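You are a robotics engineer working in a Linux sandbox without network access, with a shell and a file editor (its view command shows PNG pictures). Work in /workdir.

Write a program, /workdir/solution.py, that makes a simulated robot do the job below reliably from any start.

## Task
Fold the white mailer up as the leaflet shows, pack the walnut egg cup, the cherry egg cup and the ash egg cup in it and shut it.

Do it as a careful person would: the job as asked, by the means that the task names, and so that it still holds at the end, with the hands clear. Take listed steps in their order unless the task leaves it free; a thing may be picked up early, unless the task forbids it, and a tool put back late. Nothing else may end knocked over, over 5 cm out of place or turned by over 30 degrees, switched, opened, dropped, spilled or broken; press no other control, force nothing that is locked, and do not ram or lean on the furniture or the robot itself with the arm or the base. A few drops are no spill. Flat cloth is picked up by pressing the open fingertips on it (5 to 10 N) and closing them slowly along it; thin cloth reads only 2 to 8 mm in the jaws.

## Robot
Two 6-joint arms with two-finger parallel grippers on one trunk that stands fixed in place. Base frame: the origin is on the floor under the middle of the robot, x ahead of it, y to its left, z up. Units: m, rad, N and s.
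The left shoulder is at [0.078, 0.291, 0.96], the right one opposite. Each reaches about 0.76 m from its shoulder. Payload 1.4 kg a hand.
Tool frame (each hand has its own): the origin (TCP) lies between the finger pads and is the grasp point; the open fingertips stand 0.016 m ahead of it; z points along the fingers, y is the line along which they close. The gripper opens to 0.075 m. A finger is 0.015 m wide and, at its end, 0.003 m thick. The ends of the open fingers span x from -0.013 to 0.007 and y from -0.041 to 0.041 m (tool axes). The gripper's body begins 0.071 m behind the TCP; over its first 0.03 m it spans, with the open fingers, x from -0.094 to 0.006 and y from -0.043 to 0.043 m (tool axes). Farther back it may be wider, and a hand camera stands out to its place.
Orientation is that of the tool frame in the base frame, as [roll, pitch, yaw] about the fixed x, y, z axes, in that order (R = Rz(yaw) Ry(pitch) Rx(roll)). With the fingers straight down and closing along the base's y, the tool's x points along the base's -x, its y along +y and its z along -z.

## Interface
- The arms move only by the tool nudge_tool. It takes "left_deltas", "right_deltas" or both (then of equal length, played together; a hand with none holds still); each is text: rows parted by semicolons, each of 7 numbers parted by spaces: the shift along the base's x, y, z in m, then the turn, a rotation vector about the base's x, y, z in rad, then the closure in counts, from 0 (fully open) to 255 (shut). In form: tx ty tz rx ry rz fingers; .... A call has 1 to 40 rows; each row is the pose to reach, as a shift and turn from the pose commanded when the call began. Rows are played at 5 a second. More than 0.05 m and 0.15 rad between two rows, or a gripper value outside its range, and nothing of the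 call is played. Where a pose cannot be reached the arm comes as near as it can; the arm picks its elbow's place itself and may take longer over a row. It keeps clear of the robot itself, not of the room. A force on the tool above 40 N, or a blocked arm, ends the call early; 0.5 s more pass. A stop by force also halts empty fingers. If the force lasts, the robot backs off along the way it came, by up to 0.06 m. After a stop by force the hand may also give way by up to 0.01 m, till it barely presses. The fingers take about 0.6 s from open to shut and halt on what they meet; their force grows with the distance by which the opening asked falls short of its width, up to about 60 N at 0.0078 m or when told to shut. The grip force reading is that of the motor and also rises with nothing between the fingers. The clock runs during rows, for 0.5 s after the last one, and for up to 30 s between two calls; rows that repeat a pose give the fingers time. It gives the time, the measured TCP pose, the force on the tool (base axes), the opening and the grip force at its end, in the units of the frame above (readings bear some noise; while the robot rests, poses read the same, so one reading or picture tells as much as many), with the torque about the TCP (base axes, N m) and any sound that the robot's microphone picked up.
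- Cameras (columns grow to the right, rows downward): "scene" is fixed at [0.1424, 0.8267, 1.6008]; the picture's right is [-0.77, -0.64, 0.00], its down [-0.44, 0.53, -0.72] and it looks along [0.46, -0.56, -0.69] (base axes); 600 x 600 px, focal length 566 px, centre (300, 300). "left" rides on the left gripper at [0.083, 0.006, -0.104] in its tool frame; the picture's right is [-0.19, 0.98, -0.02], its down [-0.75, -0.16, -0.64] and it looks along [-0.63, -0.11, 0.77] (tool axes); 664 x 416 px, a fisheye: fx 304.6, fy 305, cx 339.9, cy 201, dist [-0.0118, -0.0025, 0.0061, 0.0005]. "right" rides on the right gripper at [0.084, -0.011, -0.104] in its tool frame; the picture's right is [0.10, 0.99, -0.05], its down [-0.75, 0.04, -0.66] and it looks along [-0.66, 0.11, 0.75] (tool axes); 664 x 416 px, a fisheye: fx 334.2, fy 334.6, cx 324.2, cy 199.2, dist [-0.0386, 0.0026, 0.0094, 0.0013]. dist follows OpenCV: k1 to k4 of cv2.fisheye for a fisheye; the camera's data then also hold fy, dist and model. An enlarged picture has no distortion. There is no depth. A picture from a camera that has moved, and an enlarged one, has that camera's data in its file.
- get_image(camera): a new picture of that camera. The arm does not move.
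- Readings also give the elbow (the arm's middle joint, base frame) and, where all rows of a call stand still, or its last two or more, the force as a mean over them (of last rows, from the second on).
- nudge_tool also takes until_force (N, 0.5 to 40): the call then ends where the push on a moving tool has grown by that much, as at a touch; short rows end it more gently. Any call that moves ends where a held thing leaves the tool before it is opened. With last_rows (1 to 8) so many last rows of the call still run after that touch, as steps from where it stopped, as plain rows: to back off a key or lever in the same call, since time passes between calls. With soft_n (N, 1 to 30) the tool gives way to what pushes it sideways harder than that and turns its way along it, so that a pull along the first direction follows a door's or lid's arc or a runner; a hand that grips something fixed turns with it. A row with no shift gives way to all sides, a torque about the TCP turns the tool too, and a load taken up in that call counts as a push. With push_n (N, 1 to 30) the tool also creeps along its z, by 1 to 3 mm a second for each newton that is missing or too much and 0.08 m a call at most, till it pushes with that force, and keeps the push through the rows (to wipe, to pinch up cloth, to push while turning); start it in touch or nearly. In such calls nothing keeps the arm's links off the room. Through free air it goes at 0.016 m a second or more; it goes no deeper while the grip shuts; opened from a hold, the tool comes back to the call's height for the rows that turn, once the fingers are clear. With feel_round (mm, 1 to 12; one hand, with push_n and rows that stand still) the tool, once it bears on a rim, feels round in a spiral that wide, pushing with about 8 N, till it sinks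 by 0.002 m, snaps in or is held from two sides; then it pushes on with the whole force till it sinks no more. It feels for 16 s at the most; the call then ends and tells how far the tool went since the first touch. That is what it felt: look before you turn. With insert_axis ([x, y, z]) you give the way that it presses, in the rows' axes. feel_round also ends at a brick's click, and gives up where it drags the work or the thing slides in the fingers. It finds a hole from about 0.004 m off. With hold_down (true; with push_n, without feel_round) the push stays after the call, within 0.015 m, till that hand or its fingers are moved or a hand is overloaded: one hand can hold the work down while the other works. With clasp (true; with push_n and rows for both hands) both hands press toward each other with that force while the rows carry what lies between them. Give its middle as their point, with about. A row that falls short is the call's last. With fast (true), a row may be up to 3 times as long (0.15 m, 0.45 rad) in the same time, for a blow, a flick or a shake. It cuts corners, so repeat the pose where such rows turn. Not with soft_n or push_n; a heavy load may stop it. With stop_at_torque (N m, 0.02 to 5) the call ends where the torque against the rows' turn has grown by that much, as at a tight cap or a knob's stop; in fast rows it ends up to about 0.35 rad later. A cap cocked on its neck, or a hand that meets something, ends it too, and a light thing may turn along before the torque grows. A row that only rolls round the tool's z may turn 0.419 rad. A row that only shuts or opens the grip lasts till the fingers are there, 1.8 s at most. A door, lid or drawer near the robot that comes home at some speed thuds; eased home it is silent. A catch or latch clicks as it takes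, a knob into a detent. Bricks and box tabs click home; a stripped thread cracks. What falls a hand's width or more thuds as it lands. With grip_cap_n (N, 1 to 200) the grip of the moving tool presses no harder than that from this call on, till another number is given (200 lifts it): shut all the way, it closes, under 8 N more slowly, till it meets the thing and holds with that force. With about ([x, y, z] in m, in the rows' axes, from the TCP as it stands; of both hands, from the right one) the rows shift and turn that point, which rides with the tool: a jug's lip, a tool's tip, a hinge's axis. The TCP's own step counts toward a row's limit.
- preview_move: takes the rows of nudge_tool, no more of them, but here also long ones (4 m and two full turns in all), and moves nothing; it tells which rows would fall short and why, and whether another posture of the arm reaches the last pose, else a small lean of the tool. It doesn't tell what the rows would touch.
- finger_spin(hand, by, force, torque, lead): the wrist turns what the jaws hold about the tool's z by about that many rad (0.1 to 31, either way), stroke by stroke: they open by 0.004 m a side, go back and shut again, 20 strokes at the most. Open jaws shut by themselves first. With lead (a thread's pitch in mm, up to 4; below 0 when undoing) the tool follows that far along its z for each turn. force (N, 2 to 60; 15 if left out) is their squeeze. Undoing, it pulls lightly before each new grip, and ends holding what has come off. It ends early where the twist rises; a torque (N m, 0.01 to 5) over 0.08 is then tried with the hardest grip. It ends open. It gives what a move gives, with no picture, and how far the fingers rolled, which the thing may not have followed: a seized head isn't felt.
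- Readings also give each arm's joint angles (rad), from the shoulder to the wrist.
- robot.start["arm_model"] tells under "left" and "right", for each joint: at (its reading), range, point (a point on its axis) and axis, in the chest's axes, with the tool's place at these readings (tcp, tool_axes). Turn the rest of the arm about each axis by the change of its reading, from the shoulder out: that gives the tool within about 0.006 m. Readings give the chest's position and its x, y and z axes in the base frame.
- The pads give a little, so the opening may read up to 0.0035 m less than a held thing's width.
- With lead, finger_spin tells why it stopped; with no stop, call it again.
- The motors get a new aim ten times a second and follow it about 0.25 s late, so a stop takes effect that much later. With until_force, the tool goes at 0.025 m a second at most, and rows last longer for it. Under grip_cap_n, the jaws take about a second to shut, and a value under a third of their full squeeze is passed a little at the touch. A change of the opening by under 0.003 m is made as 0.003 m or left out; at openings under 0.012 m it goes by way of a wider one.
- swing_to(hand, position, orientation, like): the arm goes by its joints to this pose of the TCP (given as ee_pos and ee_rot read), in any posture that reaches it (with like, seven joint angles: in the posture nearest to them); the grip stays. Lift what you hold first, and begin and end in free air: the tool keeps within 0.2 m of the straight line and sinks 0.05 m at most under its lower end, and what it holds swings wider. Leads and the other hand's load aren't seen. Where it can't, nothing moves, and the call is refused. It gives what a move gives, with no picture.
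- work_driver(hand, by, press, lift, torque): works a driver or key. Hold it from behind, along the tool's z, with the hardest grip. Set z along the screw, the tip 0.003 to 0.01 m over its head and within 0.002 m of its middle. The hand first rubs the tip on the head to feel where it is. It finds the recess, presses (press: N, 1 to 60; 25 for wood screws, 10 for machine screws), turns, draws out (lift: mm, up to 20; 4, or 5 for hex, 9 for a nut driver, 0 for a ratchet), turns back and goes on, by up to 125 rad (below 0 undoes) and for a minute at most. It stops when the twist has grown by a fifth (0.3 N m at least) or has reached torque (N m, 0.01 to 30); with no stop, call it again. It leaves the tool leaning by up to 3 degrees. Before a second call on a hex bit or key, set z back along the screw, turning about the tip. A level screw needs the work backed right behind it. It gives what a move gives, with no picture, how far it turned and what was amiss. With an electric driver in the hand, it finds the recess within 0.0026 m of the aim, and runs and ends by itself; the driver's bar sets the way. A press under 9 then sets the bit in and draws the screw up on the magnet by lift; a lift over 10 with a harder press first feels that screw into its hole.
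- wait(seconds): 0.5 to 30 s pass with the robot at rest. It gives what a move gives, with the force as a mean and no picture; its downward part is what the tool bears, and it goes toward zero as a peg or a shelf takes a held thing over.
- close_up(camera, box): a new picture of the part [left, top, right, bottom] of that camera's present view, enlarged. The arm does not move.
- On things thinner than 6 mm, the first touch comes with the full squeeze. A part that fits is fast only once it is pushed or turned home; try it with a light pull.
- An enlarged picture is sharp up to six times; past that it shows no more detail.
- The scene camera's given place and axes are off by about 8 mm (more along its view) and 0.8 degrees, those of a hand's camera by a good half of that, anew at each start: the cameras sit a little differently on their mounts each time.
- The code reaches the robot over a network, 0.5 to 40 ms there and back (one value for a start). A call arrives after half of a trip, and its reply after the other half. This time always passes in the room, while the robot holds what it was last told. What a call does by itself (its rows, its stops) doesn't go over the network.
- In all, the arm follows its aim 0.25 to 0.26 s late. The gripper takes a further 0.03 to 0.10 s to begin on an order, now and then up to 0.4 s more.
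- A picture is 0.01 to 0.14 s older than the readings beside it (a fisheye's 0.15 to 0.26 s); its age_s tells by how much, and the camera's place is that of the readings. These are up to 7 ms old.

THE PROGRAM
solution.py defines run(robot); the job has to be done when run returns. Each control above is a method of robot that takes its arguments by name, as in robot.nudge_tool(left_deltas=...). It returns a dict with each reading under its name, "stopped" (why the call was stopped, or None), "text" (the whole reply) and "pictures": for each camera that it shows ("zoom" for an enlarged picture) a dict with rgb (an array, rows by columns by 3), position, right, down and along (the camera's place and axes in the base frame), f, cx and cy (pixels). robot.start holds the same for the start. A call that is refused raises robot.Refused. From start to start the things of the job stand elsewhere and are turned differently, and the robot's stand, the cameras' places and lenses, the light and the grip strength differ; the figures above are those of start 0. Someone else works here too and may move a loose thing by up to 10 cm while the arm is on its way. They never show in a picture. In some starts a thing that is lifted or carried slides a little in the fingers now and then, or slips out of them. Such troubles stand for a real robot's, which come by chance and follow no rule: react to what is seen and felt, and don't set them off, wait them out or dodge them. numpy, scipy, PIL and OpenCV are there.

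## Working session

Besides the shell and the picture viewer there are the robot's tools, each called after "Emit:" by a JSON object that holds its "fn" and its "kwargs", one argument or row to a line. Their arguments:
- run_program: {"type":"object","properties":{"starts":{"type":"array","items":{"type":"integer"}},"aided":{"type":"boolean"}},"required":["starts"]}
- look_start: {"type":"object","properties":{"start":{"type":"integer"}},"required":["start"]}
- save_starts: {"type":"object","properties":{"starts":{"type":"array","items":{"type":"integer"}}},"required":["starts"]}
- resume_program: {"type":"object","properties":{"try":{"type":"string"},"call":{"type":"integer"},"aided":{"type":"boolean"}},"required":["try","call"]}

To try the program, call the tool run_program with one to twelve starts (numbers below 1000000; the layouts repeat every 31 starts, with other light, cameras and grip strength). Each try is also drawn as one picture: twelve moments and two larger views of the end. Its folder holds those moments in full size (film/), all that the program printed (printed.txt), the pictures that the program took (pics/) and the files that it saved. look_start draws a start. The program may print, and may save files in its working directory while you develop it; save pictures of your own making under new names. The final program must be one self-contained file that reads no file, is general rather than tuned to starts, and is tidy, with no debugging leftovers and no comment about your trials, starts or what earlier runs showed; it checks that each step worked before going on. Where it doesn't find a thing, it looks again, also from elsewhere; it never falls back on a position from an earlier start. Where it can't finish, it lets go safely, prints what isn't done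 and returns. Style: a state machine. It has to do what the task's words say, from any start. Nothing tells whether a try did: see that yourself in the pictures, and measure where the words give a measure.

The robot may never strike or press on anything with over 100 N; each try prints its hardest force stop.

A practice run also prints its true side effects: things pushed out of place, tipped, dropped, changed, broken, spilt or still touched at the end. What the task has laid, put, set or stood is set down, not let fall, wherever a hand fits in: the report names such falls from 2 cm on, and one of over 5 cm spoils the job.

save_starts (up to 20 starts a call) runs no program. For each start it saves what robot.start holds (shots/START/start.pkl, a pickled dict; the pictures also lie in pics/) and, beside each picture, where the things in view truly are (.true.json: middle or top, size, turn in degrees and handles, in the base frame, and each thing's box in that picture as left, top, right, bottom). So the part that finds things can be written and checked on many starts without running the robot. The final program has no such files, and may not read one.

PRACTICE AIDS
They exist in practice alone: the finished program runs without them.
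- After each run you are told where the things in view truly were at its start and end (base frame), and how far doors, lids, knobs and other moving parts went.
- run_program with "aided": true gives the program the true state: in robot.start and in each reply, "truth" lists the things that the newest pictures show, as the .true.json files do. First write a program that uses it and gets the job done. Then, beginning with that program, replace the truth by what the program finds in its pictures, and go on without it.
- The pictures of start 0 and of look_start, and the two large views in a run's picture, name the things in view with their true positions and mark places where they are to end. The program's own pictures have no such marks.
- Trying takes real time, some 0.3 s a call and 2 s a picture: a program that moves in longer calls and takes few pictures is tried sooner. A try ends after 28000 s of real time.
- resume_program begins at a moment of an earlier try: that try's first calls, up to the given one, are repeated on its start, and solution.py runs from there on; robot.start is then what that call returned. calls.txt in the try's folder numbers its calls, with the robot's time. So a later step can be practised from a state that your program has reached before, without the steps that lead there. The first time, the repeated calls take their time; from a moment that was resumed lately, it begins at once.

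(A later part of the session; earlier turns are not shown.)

```bash
cd /workdir && cat src/20_chain.py src/65_moves.py; cat mk.sh; cat dev/full.py; cat dev/t.py | tail -30; cat dryall.sh
```

```text
# ---------------------------------------------------------------- the arms' build

TIP, WRIST = np.array([0, 0, 16.0]), np.array([-44.5, 0, -166])
OPEN = 75.0
FINGER = 10.5
PLATFORM = 165, 900
SHOULDERS = np.array([[85, s * 291, z, 55] for s in (-1, 1) for z in (920, 980)])


def finger_skin():
    """Points on the outside of the shut fingers (tool frame)."""
    z = np.arange(-70, 16.1, 2)
    slant = np.interp(z, [-53, -47, -40, -30, 16], [-94, -70, -55, -45, -6])
    half = np.interp(z, [-57, -35, -12, 16], [26, 17, 7, 1.8])
    return np.vstack([np.column_stack([6 + k * (slant - 6), s * half, z]) for k in (0, 0.33, 0.67, 1) for s in (-1, 1)])


FINGER_SKIN = finger_skin()


def hand_balls(gap):
    """Balls (x, y, z, radius; tool frame) that cover a hand whose jaws stand gap apart."""
    balls = [(-44.5, 0, z, 32) for z in (-110, -135, -160, -185)]
    balls += [(x, y, -83, 14) for x in (-84, -57, -30, -4) for y in (-32, 0, 32)]
    balls += [(-84, 0, -102, 16), (85, 0, -120, 20)] + [(x, 0, -122, 11) for x in (0, 20, 40, 60)]
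    for x, z, r in ((4, 14, 2), (-5, 14, 2), (4, 8, 2), (-10, 8, 2), (3, 2, 3), (-14, 2, 3), (3, -4, 3), (-19, -4, 3),
                    (2, -12, 4), (-11, -12, 4), (-24, -12, 4), (0, -24, 6.5), (-16, -24, 6.5), (-31, -24, 6.5),
                    (-3, -40, 10), (-22, -40, 10), (-42, -40, 10),
                    (-6, -60, 13), (-32, -60, 13), (-58, -58, 13), (-82, -63, 13)):
        balls += [(x, s * (gap / 2 + r - 0.5), z, r) for s in (-1, 1)]
    return np.array(balls, float)


def ball_gap(a, b):
    square = (a[:, :3] ** 2).sum(1)[:, None] + (b[:, :3] ** 2).sum(1) - 2 * a[:, :3] @ b[:, :3].T
    return float((np.sqrt(np.maximum(square, 0)) - a[:, None, 3] - b[:, 3]).min(initial=999))


class Chain:
    """One arm's kinematics in the base frame."""
    JOINTS = [0, 1, 3, 4, 5, 6]

    def __init__(self, start, side):
        model = start["arm_model"][side]
        chest = pose(np.array(start["chest position"]) * 1000, np.array(start["chest axes"]).T)
        self.at = np.array(model["at"])[self.JOINTS]
        self.limits = np.array(model["range"])[self.JOINTS]
        self.points = apply(chest, np.array(model["point"])[self.JOINTS] * 1000)
        self.axes = unit(np.array(model["axis"])[self.JOINTS] @ chest[:3, :3].T)
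        tool = Rotation.from_matrix(chest[:3, :3] @ np.array(model["tool_axes"]).T).as_matrix()
        self.tool = pose(apply(chest, np.array(model["tcp"]) * 1000), tool)

    def adjusted(self, errors):
        """This chain with its errors: rows of lasting and passing joint offsets, then a twist for each link."""
        chain = copy.deepcopy(self)
        chain.at = self.at - errors[0] - errors[1]
        bent = np.eye(4)
        for i in range(6):
            bent = bent @ twist(self.points[i], errors[2 + i])
            chain.points[i], chain.axes[i] = apply(bent, self.points[i]), bent[:3, :3] @ self.axes[i]
        chain.tool = bent @ twist(self.tool[:3, 3], errors[8]) @ self.tool
        return chain

    def sensitivity(self, q):
        """How each of those errors moves the tool."""
        tool, jacobian, points = self.forward(q)
        blocks, r = [jacobian, jacobian], np.eye(3)
        for i in range(6):
            blocks.append(lever(r, points[i], tool[:3, 3]))
            r = r @ rotvec(self.axes[i] * (q[i] - self.at[i]))
        return np.hstack(blocks + [lever(r, tool[:3, 3], tool[:3, 3])])

    def forward(self, q):
        """The tool's pose, the Jacobian and a point on each joint's axis."""
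        r, p = np.eye(3), np.zeros(3)
        points, lines = np.empty((6, 3)), np.empty((6, 3))
        for i in range(6):
            points[i], lines[i] = r @ self.points[i] + p, r @ self.axes[i]
            r = r @ rotvec(self.axes[i] * (q[i] - self.at[i]))
            p = points[i] - r @ self.points[i]
        tool = pose(p, r) @ self.tool
        arm = tool[:3, 3] - points
        swing = lines[:, [1, 2, 0]] * arm[:, [2, 0, 1]] - lines[:, [2, 0, 1]] * arm[:, [1, 2, 0]]
        return tool, np.vstack([swing.T, lines.T]), points

    def guess(self, goal):
        """Rough joint angles for a tool pose, in closed form."""
        wrist, fingers = apply(goal, WRIST) - self.points[0], goal[:3, 2]
        radial = unit(wrist * [1, 1, 0])
        across = np.cross(Z, radial)
        link = unit(fingers - (fingers @ across) * across)
        shoulder = self.points[1] - self.points[0]
        reach = wrist - 74 * link - np.hypot(*shoulder[:2]) * radial - shoulder[2] * Z
        upper, lower, far = *np.linalg.norm(np.diff(self.points[1:4], axis=0), axis=1), np.linalg.norm(reach)
        lift = np.arctan2(reach @ radial, reach[2]) - np.arccos(min((upper ** 2 + far ** 2 - lower ** 2) / (2 * upper * far), 1))
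        elbow = 0.24 + np.arccos(np.clip((far ** 2 - upper ** 2 - lower ** 2) / (2 * upper * lower), -1, 1))
        pitch = np.arctan2(link @ radial, link[2]) % (2 * np.pi) - lift - elbow
        under, sign = np.cross(across, link), np.sign(self.axes[0, 2])
        return np.array([sign * np.arctan2(radial[1], radial[0]), lift, elbow, pitch, np.arccos(sign * fingers @ across),
                         -sign * np.arctan2(goal[:3, 1] @ under, goal[:3, 0] @ under)])

    def inverse(self, goal, q, margin=0.0):
        """Joint angles near q for a tool pose, and by how much they miss it."""
        weight = np.array([1, 1, 1, 200, 200, 200])
        for _ in range(30):
            tool, jacobian, _ = self.forward(q)
            error = difference(goal, tool) * weight
            if error @ error < 0.003:
                break
            jacobian = jacobian * weight[:, None]
            step = np.linalg.solve(jacobian.T @ jacobian + 50 * np.eye(6), jacobian.T @ error)
            step *= min(1, 0.4 / np.abs(step).max())
            before, q = q, np.clip(q + step, self.limits[:, 0] + margin, self.limits[:, 1] - margin)
            if np.abs(q - before).max() < 1e-5:
                break
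        return q, float(np.sqrt(error @ error))

    def balls(self, q, gap):
        """Balls that cover the hand and the arm."""
        tool, jacobian, p = self.forward(q)
        hand = hand_balls(gap)
        hand[:, :3] = apply(tool, hand[:, :3])
        wrist = apply(tool, WRIST)
        out = unit(p[4] - wrist)
        bend = p[2] + 60 * rotvec(-1.33 * jacobian[3:, 2]) @ unit(p[3] - p[2])
        rest = [[*(p[1] + s * (p[2] - p[1])), 42] for s in np.linspace(0.2, 1, 6)]
        rest += [[*(bend + s * (p[3] - bend)), 37] for s in np.linspace(0, 0.86, 7)]
        rest += [[*p[3], 43], [*(wrist + 66 * out), 41], [*((wrist + p[3]) / 2 + 45 * out), 36]]
        return np.vstack([hand, rest])


class Moves(Hands):
    """The motions that fold the mailer, each as a list of keys."""

    def pressing(self, side, spot, toward, lean, camera):
        """The shut fingertips press on a spot of the flat card."""
        r = attitude(side, toward, lean, camera)
        corner = TIP + X * 6 * np.clip(-8 * r[2, 0], -1, 1)
        tool = self.mailer.frame @ tip_at([SIGN[side] * spot[0], spot[1], CARD], r, corner)
        ways = [Way(shifted(tool, Z * 70), pace=25), Way(shifted(tool, Z * 10), pace=15), Way(tool, pace=5),
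                Way(tool, force=-18 * Z)]
        return [Key(way, self.mailer, ()) for way in ways]

    def dragging(self, side, frames, spot, lean):
        """The shut fingertips press on the flat card and slide it through the frames; they creep ahead on it."""
        points = np.array([apply(frame, [*spot, CARD]) for frame in frames])
        home = (self.arms[side].chain.points[0] - points[0]) * [1, 1, 0]
        r = leaning(home if lean > 35 else -SIGN[side] * Y, lean, home)
        tool = tip_at(points[0], r, TIP + X * 6 * np.clip(-8 * r[2, 0], -1, 1))
        ways = [Way(shifted(tool, Z * 60), pace=25), Way(shifted(tool, Z * 8), pace=15), Way(tool, pace=4), Way(tool, 0, -6.5 * Z)]
        for step in np.diff(points, axis=0):
            ways.append(Way(shifted(ways[-1].pose, 1.15 * step), 0, 3.6 * step / max(np.linalg.norm(step), 4) - 6.5 * Z))
        return [Key(way, self.mailer, ()) for way in ways]

    def pinching(self, side, name, states, spot, heading, flip):
        """The jaws pass round a panel, shut and lead it through the states; the grip is given as for the right side."""
        s = SIGN[side]
        along = turn(Z, 90 + s * (heading - 90)) @ X
        middle = 2 * CARD if name.endswith("outer") else CARD / 2
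        grip = tip_at([s * spot[0], spot[1], middle], axes(along, s * flip * np.cross(Z, along)))
        tools = [state.placement(name) @ grip for state in states]
        tools[0] = about(apply(tools[0], TIP), rotvec(np.cross(tools[0][:3, 1], tools[1][:3, 1]))) @ tools[0]
        ways = [Way(tools[0] @ pose(-45 * Z), 36, pace=15), Way(tools[0], 36), Way(tools[0], 14)] + [Way(t) for t in tools]
        touching = moving(name) + [PANELS[name].parent] + [other for other in NAMES if other.endswith("ear")]
        return [Key(way, state, touching) for way, state in zip(ways, states[:1] * 3 + states)]

    def clamping(self, side, name, angles, spot, heading, flip, down):
        """The jaws pinch an upright panel, set some creases by it and bear down."""
        keys = self.pinching(side, name, [self.mailer, self.mailer.folded(angles)], spot, heading, flip)
        return keys + [keys[-1]._replace(way=keys[-1].way._replace(force=-down * Z))]

    def forking(self, x, toward, tilt, lean, goal):
        """One open finger reaches under the overhanging front wall and folds it up."""
        r = turn(X, lean) @ leaning(toward * X, tilt, toward * X)
        corner = TIP + [6 * np.sign(tilt), -OPEN / 2 * np.sign(r[1, 1]), 0]
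        frame, panel, down = self.mailer.frame, PANELS["front"], turn(X, lean) @ -Z

        def key(angle, push=0.0, lift=1.2, off=(0, 0, 0), pace=5):
            out, depth = turn(panel.axis, angle) @ panel.out, np.interp(angle, [0, 45], [OPEN * down[1], 9])
            point = panel.at + x * X + WALL * out + depth * (down if angle < 90 - lean else -out) + off
            force = lift * np.cross(panel.axis, out) - push * out
            return Key(Way(frame @ tip_at(point, r, corner), OPEN, frame[:3, :3] @ force, pace),
                       self.mailer.folded({"front": angle}), moving("front"))

        return [key(0, 0, 0, [0, -10, 40], 15), key(0, 0, -2.5, [0, -10, 0]), key(0, 5, -2.5), key(15, 4.5), key(30, 3.5),
                key(45, 2.5), key(65, 1), key(90), key(goal), key(70, 0, 0, [0, -3, 3]), key(70, 0, 0, [0, -6, 50], 12)]

    def sweeping(self, crease, spot, angles, first, last):
        """The shut fingers push a panel round its crease, while the hand turns from one attitude to another."""
        keys = []
        for share, angle in zip(np.linspace(0, 1, len(angles)), angles):
            state = self.mailer.folded({crease: angle})
            r = self.mailer.frame[:3, :3] @ rotvec(share * logrot(last @ first.T)) @ first
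            tool = backed(state, crease, spot, r)
            sunk = self.mailer.frame[2, 3] + CARD - apply(tool, FINGER_SKIN)[:, 2].min()
            keys.append(Key(Way(shifted(tool, max(sunk, 0) * Z), pace=6), state, [crease]))
        return [Key(Way(keys[0].way.pose @ pose(-65 * Z), pace=15), self.mailer, ())] + keys

    def swinging(self, side, spot, heading, first, middle, last):
        """The jaws pinch a wing of the rolled blank and swing the back wall over by it."""
        name, now = side + " wing", self.mailer.angles["back"]
        states = [self.mailer.rolled(side, 12).folded({name: first}) if now < 20 else self.mailer] * 2
        for back, lid in ((20, 0), (55, -12), (85, -22), (110, -32), (130, -42), (150, -52), (82, -15)):
            wing = np.interp(back, [20, 60, 105], [max(12, first), middle, last])
            states.append(self.mailer.folded({"back": back, "lid": lid, name: wing}) if now < back else self.mailer)
        keys = self.pinching(side, name, states, spot, heading, 1)
        for k, key in enumerate(keys[6:-1], 6):
            force = key.mailer.placement("back")[:3, 2] * key.mailer.angles["back"] / 50
            keys[k] = key._replace(way=key.way._replace(force=force))
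        return [withdrawn(keys[0], 25)._replace(mailer=self.mailer)] + keys + [withdrawn(keys[-1], 48)]

    def sprung(self, side):
        """Whether a side flap has been rolled in before."""
        return self.mailer.angles[side + " top"] + self.mailer.angles[side + " inner"] > 50

    def wiping(self, side, tilt):
        """The fingers scoop up a side flap; one keeps the outer wall upright while the other rolls the inner wall in."""
        s, keys = SIGN[side], []
        names = [f"{side} {part}" for part in ("outer", "top", "inner", "front ear", "back ear")]
        flat = [(235, 80, 55, 0, 0, 0, 0, 0), (222, 30, 55, 0, 0, 0, 0, 0), (183, 32, 55, 0, 0, 0, 20, 0),
                (174, 42, 55, 0, 0, 0, 28, 0), (158, 60, 45, 10, 0, 0, 45, 0), (128, 90, 30, 48, 0, 0, 68, 4),
                (88, 96, 30, 48, 0.5, 0, 85, 10), (60, 83, 30, 52, 1, 1, 90, 25), (48, 57, 30, 54, 0, 1.5, 90, 45),
                (59, 29, 15, 38, 0, 1.5, 90, 67), (68, 18, 0, 28, 0, 2, 90, 80), (70, 6, 0, 26, 0, 2, 90, 82)]
        sprung = [(125, 125, 50, 75, 0, 0, 45, 45), (95, 88, 50, 75, 0, 0, 45, 45), (68, 88, 48, 75, 0.5, 0, 50, 50),
                  (31, 84, 35, 75, 1.5, 0, 88, 55), (46, 52, 15, 48, 1.5, 0, 90, 58), (53, 32, 0, 40, 1.5, 0.3, 90, 67),
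                  (65, 18, 0, 28, 1, 1, 90, 80), (70, 6, 0, 26, 0, 2, 90, 82)]
        for x, z, lean, gap, inward, down, outer, inner in sprung if self.sprung(side) else flat:
            r = turn(Y, s * lean) @ attitude(side, 90, tilt, 90)
            tool = self.mailer.frame @ tip_at([s * x, -5, z], r, TIP + [6, -gap / 2 * np.sign(r[0, 1]) * s, 0])
            way = Way(tool, gap, self.mailer.frame[:3, :3] @ [-s * inward, 0, -down], 5)
            keys.append(Key(way, self.mailer.folded(dict(zip(names, (outer, inner, inner)))), names))
        return keys

    def straddling(self, side, tilt):
        """The jaws come down over a doubled wall."""
        key = self.wiping(side, tilt)[-1]
        return [withdrawn(key, 85), key]

    def seating(self, side, lean, tilt, y=0):
        """The flank of the shut fingers presses on the inner edge of a doubled wall's top."""
        r = turn(Y, SIGN[side] * lean) @ attitude(side, 90, tilt, 90)
        tool = self.mailer.frame @ tip_at([SIGN[side] * 85.5, y, 56.5], r, np.array([-4, -5 * np.sign(r[2, 1]), -1]))
        ways = [Way(shifted(tool, 45 * Z)), Way(shifted(tool, 6 * Z))] + [Way(tool, force=-force * Z, pace=3) for force in (4, 9)]
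        return [Key(way, self.mailer, [*side_wall(side), side + " front ear", side + " back ear"]) for way in ways]

    def twisting(self, side, name, path, spot, heading):
        """The jaws pinch a flap of the lid and lead it along a path of lid and flap angles."""
        states = [self.mailer.folded({"lid": lid, name: max(flap, min(self.mailer.angles[name], 60))}) for lid, flap in path]
        keys = self.pinching(side, name, [self.mailer] + states, spot, heading, 1)
        return keys + [withdrawn(keys[-1], 48)]

    def squeezing(self, side, goal, heading, lean, flip):
        """The jaws squeeze a wing toward the lid."""
        name, s = side + " wing", SIGN[side]
        along, now = turn(Z, 90 + s * (heading - 90)) @ X, self.mailer.angles[name]
        r = self.mailer.placement("lid")[:3, :3] @ turn(Y, s * lean) @ axes(along, s * flip * np.cross(Z, along))
        steps = [(now - 20, 22), (now, 18), (max(now, 90), 14), (125, 8), (goal, 0), (120, 8), (90, 20)]
        keys = [caged(self.mailer.folded({name: angle}), name, (s * 116, 185), r, slack) for angle, slack in steps]
        return [withdrawn(keys[0], 30)] + keys + [withdrawn(keys[-1], 50)]

    def astride(self, side, tilt, name, table):
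        """The jaws astride the tuck flap's crease, one fingertip on a spot of the lid or the flap. Each row has the lid's
        and the flap's angle, the hand's lean, that spot, the gap, and the force toward the lid's hinge and downward."""
        keys = []
        for lid, tuck, lean, spot, gap, inward, down in table:
            state, r = self.mailer.folded({"lid": lid, "tuck": tuck}), turn(X, lean) @ attitude(side, 0, tilt, 0)
            finger = np.sign(r[1, 1]) * (1 if name == "lid" else -1)
            tool = backed(state, name, (0, spot), state.frame[:3, :3] @ r, finger) @ pose(-finger * gap / 2 * Y)
            keys.append(Key(Way(tool, gap, -inward * state.placement("lid")[:3, 1] - down * Z, 4), state, NAMES))
        return keys

    def catching(self, side, tilt, back):
        """A fingertip, leaning forward so that it bites, folds the tuck flap in; the other one swings behind the lid."""
        lid, tuck = self.mailer.angles["lid"], self.mailer.angles["tuck"]
        keys = self.astride(side, tilt, "tuck", [
            (lid, tuck - 15, lid + 39, 264, 47, 0, 0), (lid, tuck, lid + 39, 264, 47, 0, 0),
            (lid + 3, 80, lid + 39, 264, 47, 1.5, 0), (lid + 7, 100, lid + 39, 263, 47, 1.5, 0),
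            (-20, 101, back, 261, 47, 1.3, 0), (-16, 108, back, 258, 40, 1.3, 0), (-8, 116, -30, 257, 36, 1.5, 0),
            (5, 118, -25, 256, 36, 2, 0)])
        return [withdrawn(keys[0], 30)] + keys

    def shutting(self, side, tilt):
        """The jaws lead the caught flap in behind the front wall and open; the rear finger pushes the lid home."""
        return self.astride(side, tilt, "lid", [
            (22, 118, -8, 197, 36, 2, 0), (38, 118, 8, 197, 36, 2, 0), (50, 118, 20, 197, 36, 1, 0),
            (64, 118, 34, 197, 36, 0, 0), (77, 118, 47, 197, 36, 0, 0), (77, 110, 35, 197, 39, 0, 0.5),
            (77, 100, 22, 197, 43, 0, 1), (77, 100, 12, 197, 48, 0, 1), (79, 100, 12, 197, 61, 0, 1),
            (90, 90, 12, 197, 61, 0, 1), (90, 90, 12, 197, 61, 0, 6)])

    def releasing(self, side, tilt):
        """The jaws lead the lid back to where it rests and open."""
        return self.astride(side, tilt, "lid", [(22, 118, 0, 197, 45, 0, 0), (10, 80, 15, 197, OPEN, 0, 0)])

    def gripping(self, foot, roll, lean, gap):
        """The open jaws come down round a cup."""
        toward = turn(Z, roll) @ X
        tool = tip_at(foot + CUP_GRIP * Z, leaning(toward, lean, toward), PAD)
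        return [Key(Way(shifted(tool, up * Z), gap, pace=pace), self.mailer, ()) for up, pace in ((70, 15), (30, 10), (0, 6))]


#!/bin/bash
# ./mk.sh dev/eN.py [runs/X/state_N.pkl]  -> solution.py with the debug harness
cd /workdir; cat src/*.py dev/dbg.py "$1" > solution.py
if [ -n "$2" ]; then python3 -c "
import sys,base64,zlib,re
f=sys.argv[1]; print('RESUME = (%s, %r)'%(re.search(r'state_(\d+)',f)[1],base64.b64encode(zlib.compress(open(f,'rb').read())).decode()))" $2 >> solution.py; else echo "RESUME = None" >> solution.py; fi
python3 -m py_compile solution.py
STOP="clear_cups"
#!/bin/bash
cd /workdir; S=${@:-$(seq 0 15)}; echo $S | tr ' ' '\n' | xargs -P2 -I{} sh -c './dry.sh {} 100 > tmp/d{}.txt'
for s in $S; do echo "$s: $(grep -o 'edge [^ ]*' tmp/d$s.txt | head -1| cut -c6-) d$(grep -c drag_plans tmp/d$s.txt) $(grep best_place tmp/d$s.txt | grep -v None| awk '{printf "%s%s ", $2, $3}') $(grep PRINT tmp/d$s.txt | grep -v "is folded" | head -1 | cut -c7-60) $(grep Error tmp/d$s.txt) $(tail -1 tmp/d$s.txt | cut -c19-)"; done
```

```bash
cd /workdir && cat src/60_hands.py src/68_tasks.py
```

```text
# ---------------------------------------------------------------- what the hands can do

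Key = namedtuple("Key", "way mailer touching")
Plan = namedtuple("Plan", "margin option q swept")
Task = namedtuple("Task", "side motion options brace holds roll during", defaults=(None, (), 0, slice(None)))
Team = namedtuple("Team", "margin work held")


def leaning(toward, degrees, camera):
    """Tool axes with the fingers down, the hand leaning toward one side and its camera on another."""
    return turn(np.cross(Z, unit(toward)), degrees) @ axes(-Z, camera)


def attitude(side, toward, lean, camera):
    """The same in the mailer's axes, for either side: bearings count from outward (0) by the front (90)."""
    outward, sense = X * SIGN[side], -SIGN[side]
    return leaning(turn(Z, sense * toward) @ outward, lean, turn(Z, sense * camera) @ outward)


def tip_at(point, r, tip=TIP):
    return pose(point - r @ tip, r)


def withdrawn(key, distance):
    return key._replace(way=Way(key.way.pose @ pose(-distance * Z), key.way.gap, pace=15))


def moving(crease):
    return [name for name, carried in zip(NAMES, CARRIED[crease]) if carried]


def backed(mailer, name, spot, r, finger=0):
    """The shut hand (axes r), or one finger of it, with its tip behind a spot of a panel and just touching it."""
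    placed = mailer.placement(name)
    tool = tip_at(apply(placed, [spot[0], spot[1], 0]), r)
    skin = np.where(FINGER_SKIN * Y * finger < 0, 0, FINGER_SKIN)
    skin = apply(invert(placed) @ tool, skin)
    under = panel_at(skin)
    return shifted(tool, -skin[under == NAMES.index(name), 2].max(initial=0) * placed[:3, 2])


def caged(mailer, name, spot, r, slack=0.0):
    """The jaws round a folded crease: one fingertip on a spot of the flap, the other finger behind its parent."""
    parent = PANELS[name].parent
    across = r[:, 1] @ mailer.placement(parent)[:3, 2]
    tool = backed(mailer, name, spot, r, np.sign(across))
    face = apply(invert(mailer.placement(parent)) @ tool, FINGER_SKIN * [1, 0, 1])
    over = (panel_at(face) == NAMES.index(parent)) | (FINGER_SKIN[:, 2] == TIP[2])
    gap = np.clip(face[over, 2].max() / abs(across) + slack, 0, OPEN)
    return Key(Way(tool @ pose(-np.sign(across) * gap / 2 * Y), gap, pace=5), mailer, moving(parent))


class Hands(Rig):
    """Plans motions for one or both hands, holds the mailer and moves it about."""
    ENOUGH, TIGHT = 8.0, -3.0

    def rate(self, side, keys, option=None):
        """How much room an arm has all through a motion; None if it can't make it."""
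        arm, margin, swept, first = self.arms[side], 99.0, [], None
        for way, mailer, touching in keys:
            q = self.posture(side, way.pose)
            if q is None:
                return None
            loaded = q + arm.give(q, np.array(way.force, float))
            if (loaded < arm.chain.limits[:, 0]).any() or (loaded > arm.chain.limits[:, 1]).any():
                return None
            first = q if first is None else first
            balls = arm.chain.balls(q, way.gap)
            margin = min(margin, self.room(balls) - 4, self.mailer.gap(balls) if q is first else mailer.gap(balls, touching))
            margin = min(margin, self.elbow_room(arm.nominal.balls(loaded, way.gap)))
            if way.force[2] < -3:
                margin = min(margin, self.bench.depth(apply(way.pose, TIP)) - 3)
            sunk = balls[balls[:, 2] < self.mailer.frame[2, 3] - 3]
            margin = (-self.bench.depth(sunk) - sunk[:, 3] - 5).min(initial=margin)
            swept.append(balls)
            if margin < self.TIGHT:
                return None
        return Plan(margin, option, first, np.array(swept))

    def plans(self, side, motion, options, others=None, count=1):
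        """The first options under which a motion has room enough, else the roomiest."""
        found = []
        for option in options:
            plan = self.rate(side, motion(*option), option)
            if plan and others is not None:
                plan = plan._replace(margin=min(plan.margin, ball_gap(np.vstack(plan.swept), others) - 10))
            found += [plan] if plan else []
            if sum(p.margin >= self.ENOUGH for p in found) >= count:
                break
        return sorted(found, key=lambda p: -min(p.margin, self.ENOUGH))[:count]

    def park(self, side):
        """Takes a hand aside, where its arm hides least of the mailer from the scene camera."""
        self.let_go(side)
        arm, view = self.arms[side], View(self.first_pictures["scene"])

        def shown(q):
            view.put(view.given, arm.chain.balls(q, OPEN))
            return view.shows(place(self.mailer.placements(), EDGE_PANEL, EDGE_POINT)).mean().round(1)

        spots = [np.array([x, -SIGN[side] * 550, 1000]) for x in ((240, 80) if side == "left" else (240,))]
        q = max((arm.nominal.guess(pose(spot, axes(-Z, arm.chain.points[0] - spot))) for spot in spots), key=shown)
        if np.abs(q - arm.q).max() > 0.1:
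            self.travel(side, q, arm.gap)

    def vantage(self, side, target, worth, ranges=(190, 330), count=25):
        """Takes a hand to where worth(view, q) is highest among random views of a target."""
        self.let_go(side)
        arm, found = self.arms[side], []
        other = self.arms[OTHER[side]].balls()
        view, home = View(self.first_pictures[side]), (arm.chain.points[0] - target) * [1, 1, 0]
        for _ in range(2500):
            lean, roll = self.random.normal(0, 75, 2)
            r = leaning(turn(Z, lean) @ home, self.random.uniform(0, 60), turn(Z, roll) @ home)
            sight = r @ arm.mount[:3, :3] @ unit([self.random.uniform(-0.4, 0.4), self.random.uniform(-0.35, 0), 1])
            tool = tip_at(target - self.random.uniform(*ranges) * sight, r, arm.mount[:3, 3])
            q = self.posture(side, tool) if tool[2, 3] > self.mailer.frame[2, 3] + 75 + self.caution else None
            if q is None:
                continue
            balls = arm.chain.balls(q, OPEN)
            if min(self.room(balls), min(self.mailer.gap(balls), ball_gap(balls, other) - 10) - self.caution) > 15:
                view.put(tool @ arm.mount, np.vstack([balls, other]))
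                found.append((worth(view, q), q))
                if len(found) == count:
                    break
        if not found:
            raise Trouble(f"the {side} hand finds no place to look from")
        self.travel(side, max(found, key=lambda entry: entry[0])[1], OPEN)

    def inspect(self, side, *names):
        """Lets go and looks at the mailer from where its place and some creases show best."""
        arm, names = self.arms[side], [name for name in set(names).union(*self.rivals) if not name.endswith(("top", "inner"))]

        def worth(view, q):
            pivot = arm.chain.forward(q)[0][:3, 3]
            fit = Fit(view, self.mailer, pivot, np.diag([25] * 3 + [0.0004] * 3), self.doubt)
            edges = Outline(view, self.mailer)
            jacobian = fit.jacobian(edges) * (np.where(edges.free, 0.6, 0.3) * np.minimum(edges.facing / 0.45, 1) ** 3)[:, None]
            doubt = np.degrees(np.sqrt(np.diag(np.linalg.inv(jacobian.T @ jacobian + fit.prior))[5:]))
            return (min(edges.free.sum(), 300) / 100 - sum(np.log(0.6 + doubt[NAMES.index(name)]) for name in names)
                    - 0.15 * np.linalg.norm(q - arm.q))

        for attempt, clear in enumerate((0.83, 0.78, 0.74, 0.7, 0.6)):
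            self.doubt.update({name: max(self.doubt[name], min(4 * attempt, 9)) for name in NAMES[1:] if self.loose(name)})
            self.doubt.update({name: max(self.doubt[name], 4) for name in names})
            self.vantage(side, apply(self.mailer.frame, [0, 20, 40]), worth, (250, 370))
            fit = self.locate(side)
            known = self.mailer.angles["lid"] > 80 or all(self.doubt[name] < 2.5 + attempt for name in names)
            if fit and fit.found.mean() > clear and known:
                self.rivals = []
                return
            if not fit:
                self.park(OTHER[side])
                self.locate("scene")
        raise Trouble("the mailer doesn't look as it should")

    def follow(self, side, keys, **options):
        """Plays keys; where the jaws shut, it makes sure that they hold the card before going on."""
        shut = next((k + 1 for k in range(1, len(keys)) if keys[k - 1].way.gap and not keys[k].way.gap), None)
        if not self.move(side, *(key.way for key in keys[:shut]), **options):
            raise Trouble(f"the {side} hand was stopped")
        if shut:
            self.check_pinch(side)
            self.follow(side, keys[shut:], **options)

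    def check_pinch(self, side):
        if self.arms[side].opening < 0.3 * CARD:
            raise Trouble(f"no card is in the {side} jaws")

    def approach(self, side, q, gap):
        """Takes a hand to the start of a motion and makes sure that the mailer is still where it was."""
        frame = self.mailer.frame
        self.travel(side, q, gap)
        self.settle(side)
        if not any(self.locate(camera) for camera in (side, OTHER[side], "scene")):
            raise Trouble("the mailer isn't to be seen where it was")
        if np.linalg.norm(difference(self.mailer.frame, frame) * [1, 1, 1, 150, 150, 150]) > 25:
            raise Trouble("the mailer has moved")

    def hold(self, side, brace, plan):
        self.let_go(side)
        self.approach(side, plan.q, brace(side, *plan.option)[0].way.gap)
        keys = brace(side, *plan.option)
        self.holding[side] = plan.option, keys[0].way.gap, 48
        self.follow(side, keys)
        self.expect({name: min(a, 90) for name, a in keys[-1].mailer.angles.items() if a != self.mailer.angles[name]}, 3)

    def let_go(self, side):
        """A hand that is at the card eases off, opens and draws back."""
        if side in self.holding:
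            arm, (_, gap, reach) = self.arms[side], self.holding.pop(side)
            tool, gap = arm.tool(), max(gap, arm.gap)
            outs = [shifted(tool, share * reach * unit(up * Z - tool[:3, 2])) for share in (1, 0.6) for up in (0, 0.7, 3)]
            out = next((out for out in outs if self.posture(side, out, 0.01) is not None), tool)
            self.move(side, *(Way(tool, width) for width in np.linspace(arm.gap, gap, 3)),
                      Way(shifted(tool, 0.3 * (out - tool)[:3, 3]), gap), Way(out, gap, pace=15), grip_cap_n=200)

    def rolling(self, side, tool, degrees):
        """Where a holding hand goes to lift the other hand's side of the mailer."""
        return Way(self.mailer.rolled(OTHER[side], degrees).frame @ invert(self.mailer.frame) @ tool)

    def arrange(self, task):
        """The roomiest plans for a task's working and holding hand."""
        helper, best = OTHER[task.side], Team(-99, None, None)
        kept = self.holding.get(helper, [None])[0]
        for work in self.plans(task.side, task.motion, task.options, count=3 if task.brace else 1):
            if not task.brace:
                return Team(work.margin, work, None)
            states = [key.mailer for key in task.motion(*work.option)[task.during]]

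            def holding(*option):
                keys = task.brace(helper, *option)
                way, mailer, touching = keys[-1]
                mine = {name: a for name, a in mailer.angles.items() if a != self.mailer.angles[name]}
                keys += [Key(self.rolling(helper, way.pose, task.roll), mailer.rolled(task.side, task.roll), touching)]
                return keys + [Key(way, mailer.folded(state.angles | mine), touching) for state in states[::-2]]

            holds = sorted(task.holds, key=lambda option: option != kept)
            for held in self.plans(helper, holding, holds, np.vstack(work.swept[task.during])):
                if min(work.margin, held.margin) > best.margin:
                    best = Team(min(work.margin, held.margin), work, held)
            if best.margin >= min(self.ENOUGH, work.margin):
                break
        return best

    def later_hold(self, task):
        """The plan for the holding hand once the working hand has begun."""
        held = self.arrange(task._replace(options=self.holding[task.side][:1])).held
        if not held:
            raise Trouble("no hand can hold the mailer")
        return held

    def prepare(self, task, gap=0, reach=48):
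        """One hand takes hold, the other goes to its start; gives its keys. It will let go by gap and draw back by reach."""
        side, helper = task.side, OTHER[task.side]
        margin, work, held = self.arrange(task)
        if margin < self.TIGHT:
            raise Trouble("the arms have no room")
        self.let_go(side)
        if not held:
            if helper in self.holding or ball_gap(self.arms[helper].balls(), np.vstack(work.swept)) < 40:
                self.park(helper)
        elif self.holding.get(helper, [None])[0] != held.option:
            if ball_gap(self.arms[side].balls(), np.vstack(held.swept)) < 40:
                self.park(side)
            self.hold(helper, task.brace, held)
        self.approach(side, work.q, task.motion(*work.option)[0].way.gap)
        self.holding[side] = work.option, gap, reach
        return task.motion(*work.option)


class Tasks(Moves):
    """Each fold as a motion with its options, and the ways to hold the mailer meanwhile."""
    TRAY_HOLDS = [("front", {"front": 94}, (x, -95), heading, -1, 7) for x, heading in ((45, 135), (35, 145), (45, 125))]

    def presses(self, *spots):
        return [(spot, toward, lean, camera) for lean in (25, 38, 12) for spot in spots for toward in (30, 0, 65)
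                for camera in (90, 45, 135)]

    def carry_task(self, side, frames):
        def motion(heading):
            lifted = [shifted(frame, 4 * Z) for frame in [self.mailer.frame, *frames]]
            states = [Mailer(frame, self.mailer.angles) for frame in [self.mailer.frame, *lifted, frames[-1]]]
            keys = self.pinching(side, "front", states, (45, -82), heading, -1)
            return keys + [withdrawn(keys[-1], 48)]

        return Task(side, motion, [(110,), (125,), (140,), (90,)])

    def fork_task(self, side):
        s = SIGN[side]
        options = [(s * 50, s * toward, tilt * toward, lean, 118) for lean in (14, 11, 9) for toward in (1, -1) for tilt in (15, 30)]
        return Task(side, self.forking, options, self.pressing, self.presses((50, -15), (70, 10)))

    def front_task(self, side):
        def motion(lean, back):
            r, angles = attitude(side, 0, lean, 0), np.linspace(max(self.mailer.angles["front"] - 15, 35), 165, 9)
            return self.sweeping("front", (SIGN[side] * 60, -100), angles, turn(X, back) @ r, turn(X, 12) @ r)

        options = [(lean, back) for back in (12, 4, -4) for lean in (25, 35, 15)]
        return Task(side, motion, options, self.pressing, self.presses((50, 25), (70, 35)))

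    def back_tasks(self, side):
        """While the wing of a flat blank is taken, the front wall is held; while the wall is swung, the flat card."""
        options = [(spot, heading, *wing) for wing in ((15, 0, -15), (15, 5, -8))
                   for spot, heading in (((95, 190), 195), ((95, 190), 180), ((90, 165), 195))]
        task = Task(side, functools.partial(self.swinging, side), options, self.pressing, self.presses((130, -20)))
        if self.mailer.angles["back"] >= 20:
            return [task]
        pinches = [("front", {}, (45, -80), heading, -1, 0) for heading in (110, 125, 140)]
        return [task._replace(brace=self.clamping, holds=pinches, roll=12, during=slice(7)), task._replace(during=slice(6, None))]

    def ear_task(self, side, wall):
        name = f"{side} {wall} ear"

        def motion(first, last):
            return self.sweeping(name, (SIGN[side] * 130, 76 if wall == "back" else -72),
                                 np.linspace(self.mailer.angles[name] - 20 - min(self.doubt[name], 10), 155, 7), attitude(side, *first), attitude(side, *last))

        options = {"front": [((toward, 30, camera), (20, 32, 80)) for camera in (10, 30) for toward in (40, 20, 0)],
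                   "back": [((25, 52, 118), (75, 40, 95)), ((25, 52, 118), (55, 36, 95)), ((15, 42, 100), (40, 33, 95))]}
        holds = [("front", {"front": 76}, (45, -92), heading, -1, 4) for heading in (110, 125, 135)]
        return Task(side, motion, options[wall], self.clamping, holds)

    def upright_task(self, side, goal):
        options = [("front", {"front": goal}, (45, -92), heading, -1, 5) for heading in (110, 125, 135)]
        return Task(side, functools.partial(self.clamping, side), options)

    def wall_task(self, side, first):
        other = OTHER[side]
        holds = [(other + " outer", {}, (112, 0), heading, 1, 8) for heading in (160, 145, 175)]
        if first:
            ear = other + " back ear"
            holds = [(ear, {"back": 90, ear: 90}, (122, 93), heading, 1, 8) for heading in (235, 225, 245)]
        return Task(side, functools.partial(self.wiping, side), [(20,), (10,), (30,)], self.clamping, holds,
                    0 if self.sprung(side) else 11)

    def straddle_task(self, side):
        return Task(side, functools.partial(self.straddling, side), [(20,), (10,), (30,)])

    def seat_task(self, side):
        return Task(side, functools.partial(self.seating, side), [(lean, tilt) for lean in (52, 45) for tilt in (15, 25, 5)])

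    def wing_task(self, side):
        path = [(8, 0), (8, 30), (8, 60), (8, 90), (8, 115), (4, 62)]
        return Task(side, functools.partial(self.twisting, side, side + " wing", path, (106, 188)), [(225,), (210,), (240,)],
                    self.clamping, self.TRAY_HOLDS)

    def squeeze_task(self, side, goal):
        options = [(heading, lean, flip) for lean in (10, 0, -10) for heading in (210, 225, 195) for flip in (1, -1)]
        return Task(side, functools.partial(self.squeezing, side, goal), options, self.clamping, self.TRAY_HOLDS)

    def tuck_task(self, side):
        """Under a lid that leans forward there is no room to hold the front wall, so a side wall is pressed down."""
        path = [(0, 20), (-25, 60), (-45, 95), (-60, 115), (-33, 62)]
        hold = self.clamping, self.TRAY_HOLDS
        if self.mailer.angles["lid"] > 7:
            hold = self.seating, [(lean, tilt, -42) for lean in (52, 60, 45) for tilt in (15, 0, -15)]
        return Task(side, functools.partial(self.twisting, side, "tuck", path, (25, 252)), [(225,), (240,), (255,)], *hold)

    def cup_task(self, side, spot):
        def motion(roll, lean):
            return self.gripping(apply(self.mailer.frame, spot), roll, lean, 56)

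        return Task(side, motion, [(roll, lean) for lean in (24, 36, 12) for roll in range(0, 360, 15)])

    def lid_task(self, side):
        def motion(lean):
            r = attitude(side, 0, lean, 90)
            keys = self.sweeping("lid", (0, 205), np.linspace(self.mailer.angles["lid"] - 5, 90, 3), r, r)
            return [key._replace(touching=NAMES) for key in keys + [keys[-1]._replace(way=keys[-1].way._replace(force=-7 * Z))]]

        return Task(side, motion, [(15,), (30,)])

    def shut_task(self, side):
        def motion(tilt, back):
            return self.catching(side, tilt, back) + self.shutting(side, tilt)

        return Task(side, motion, [(45, -36), (45, -30), (52, -30)], self.clamping, self.TRAY_HOLDS, 0, slice(9))
```

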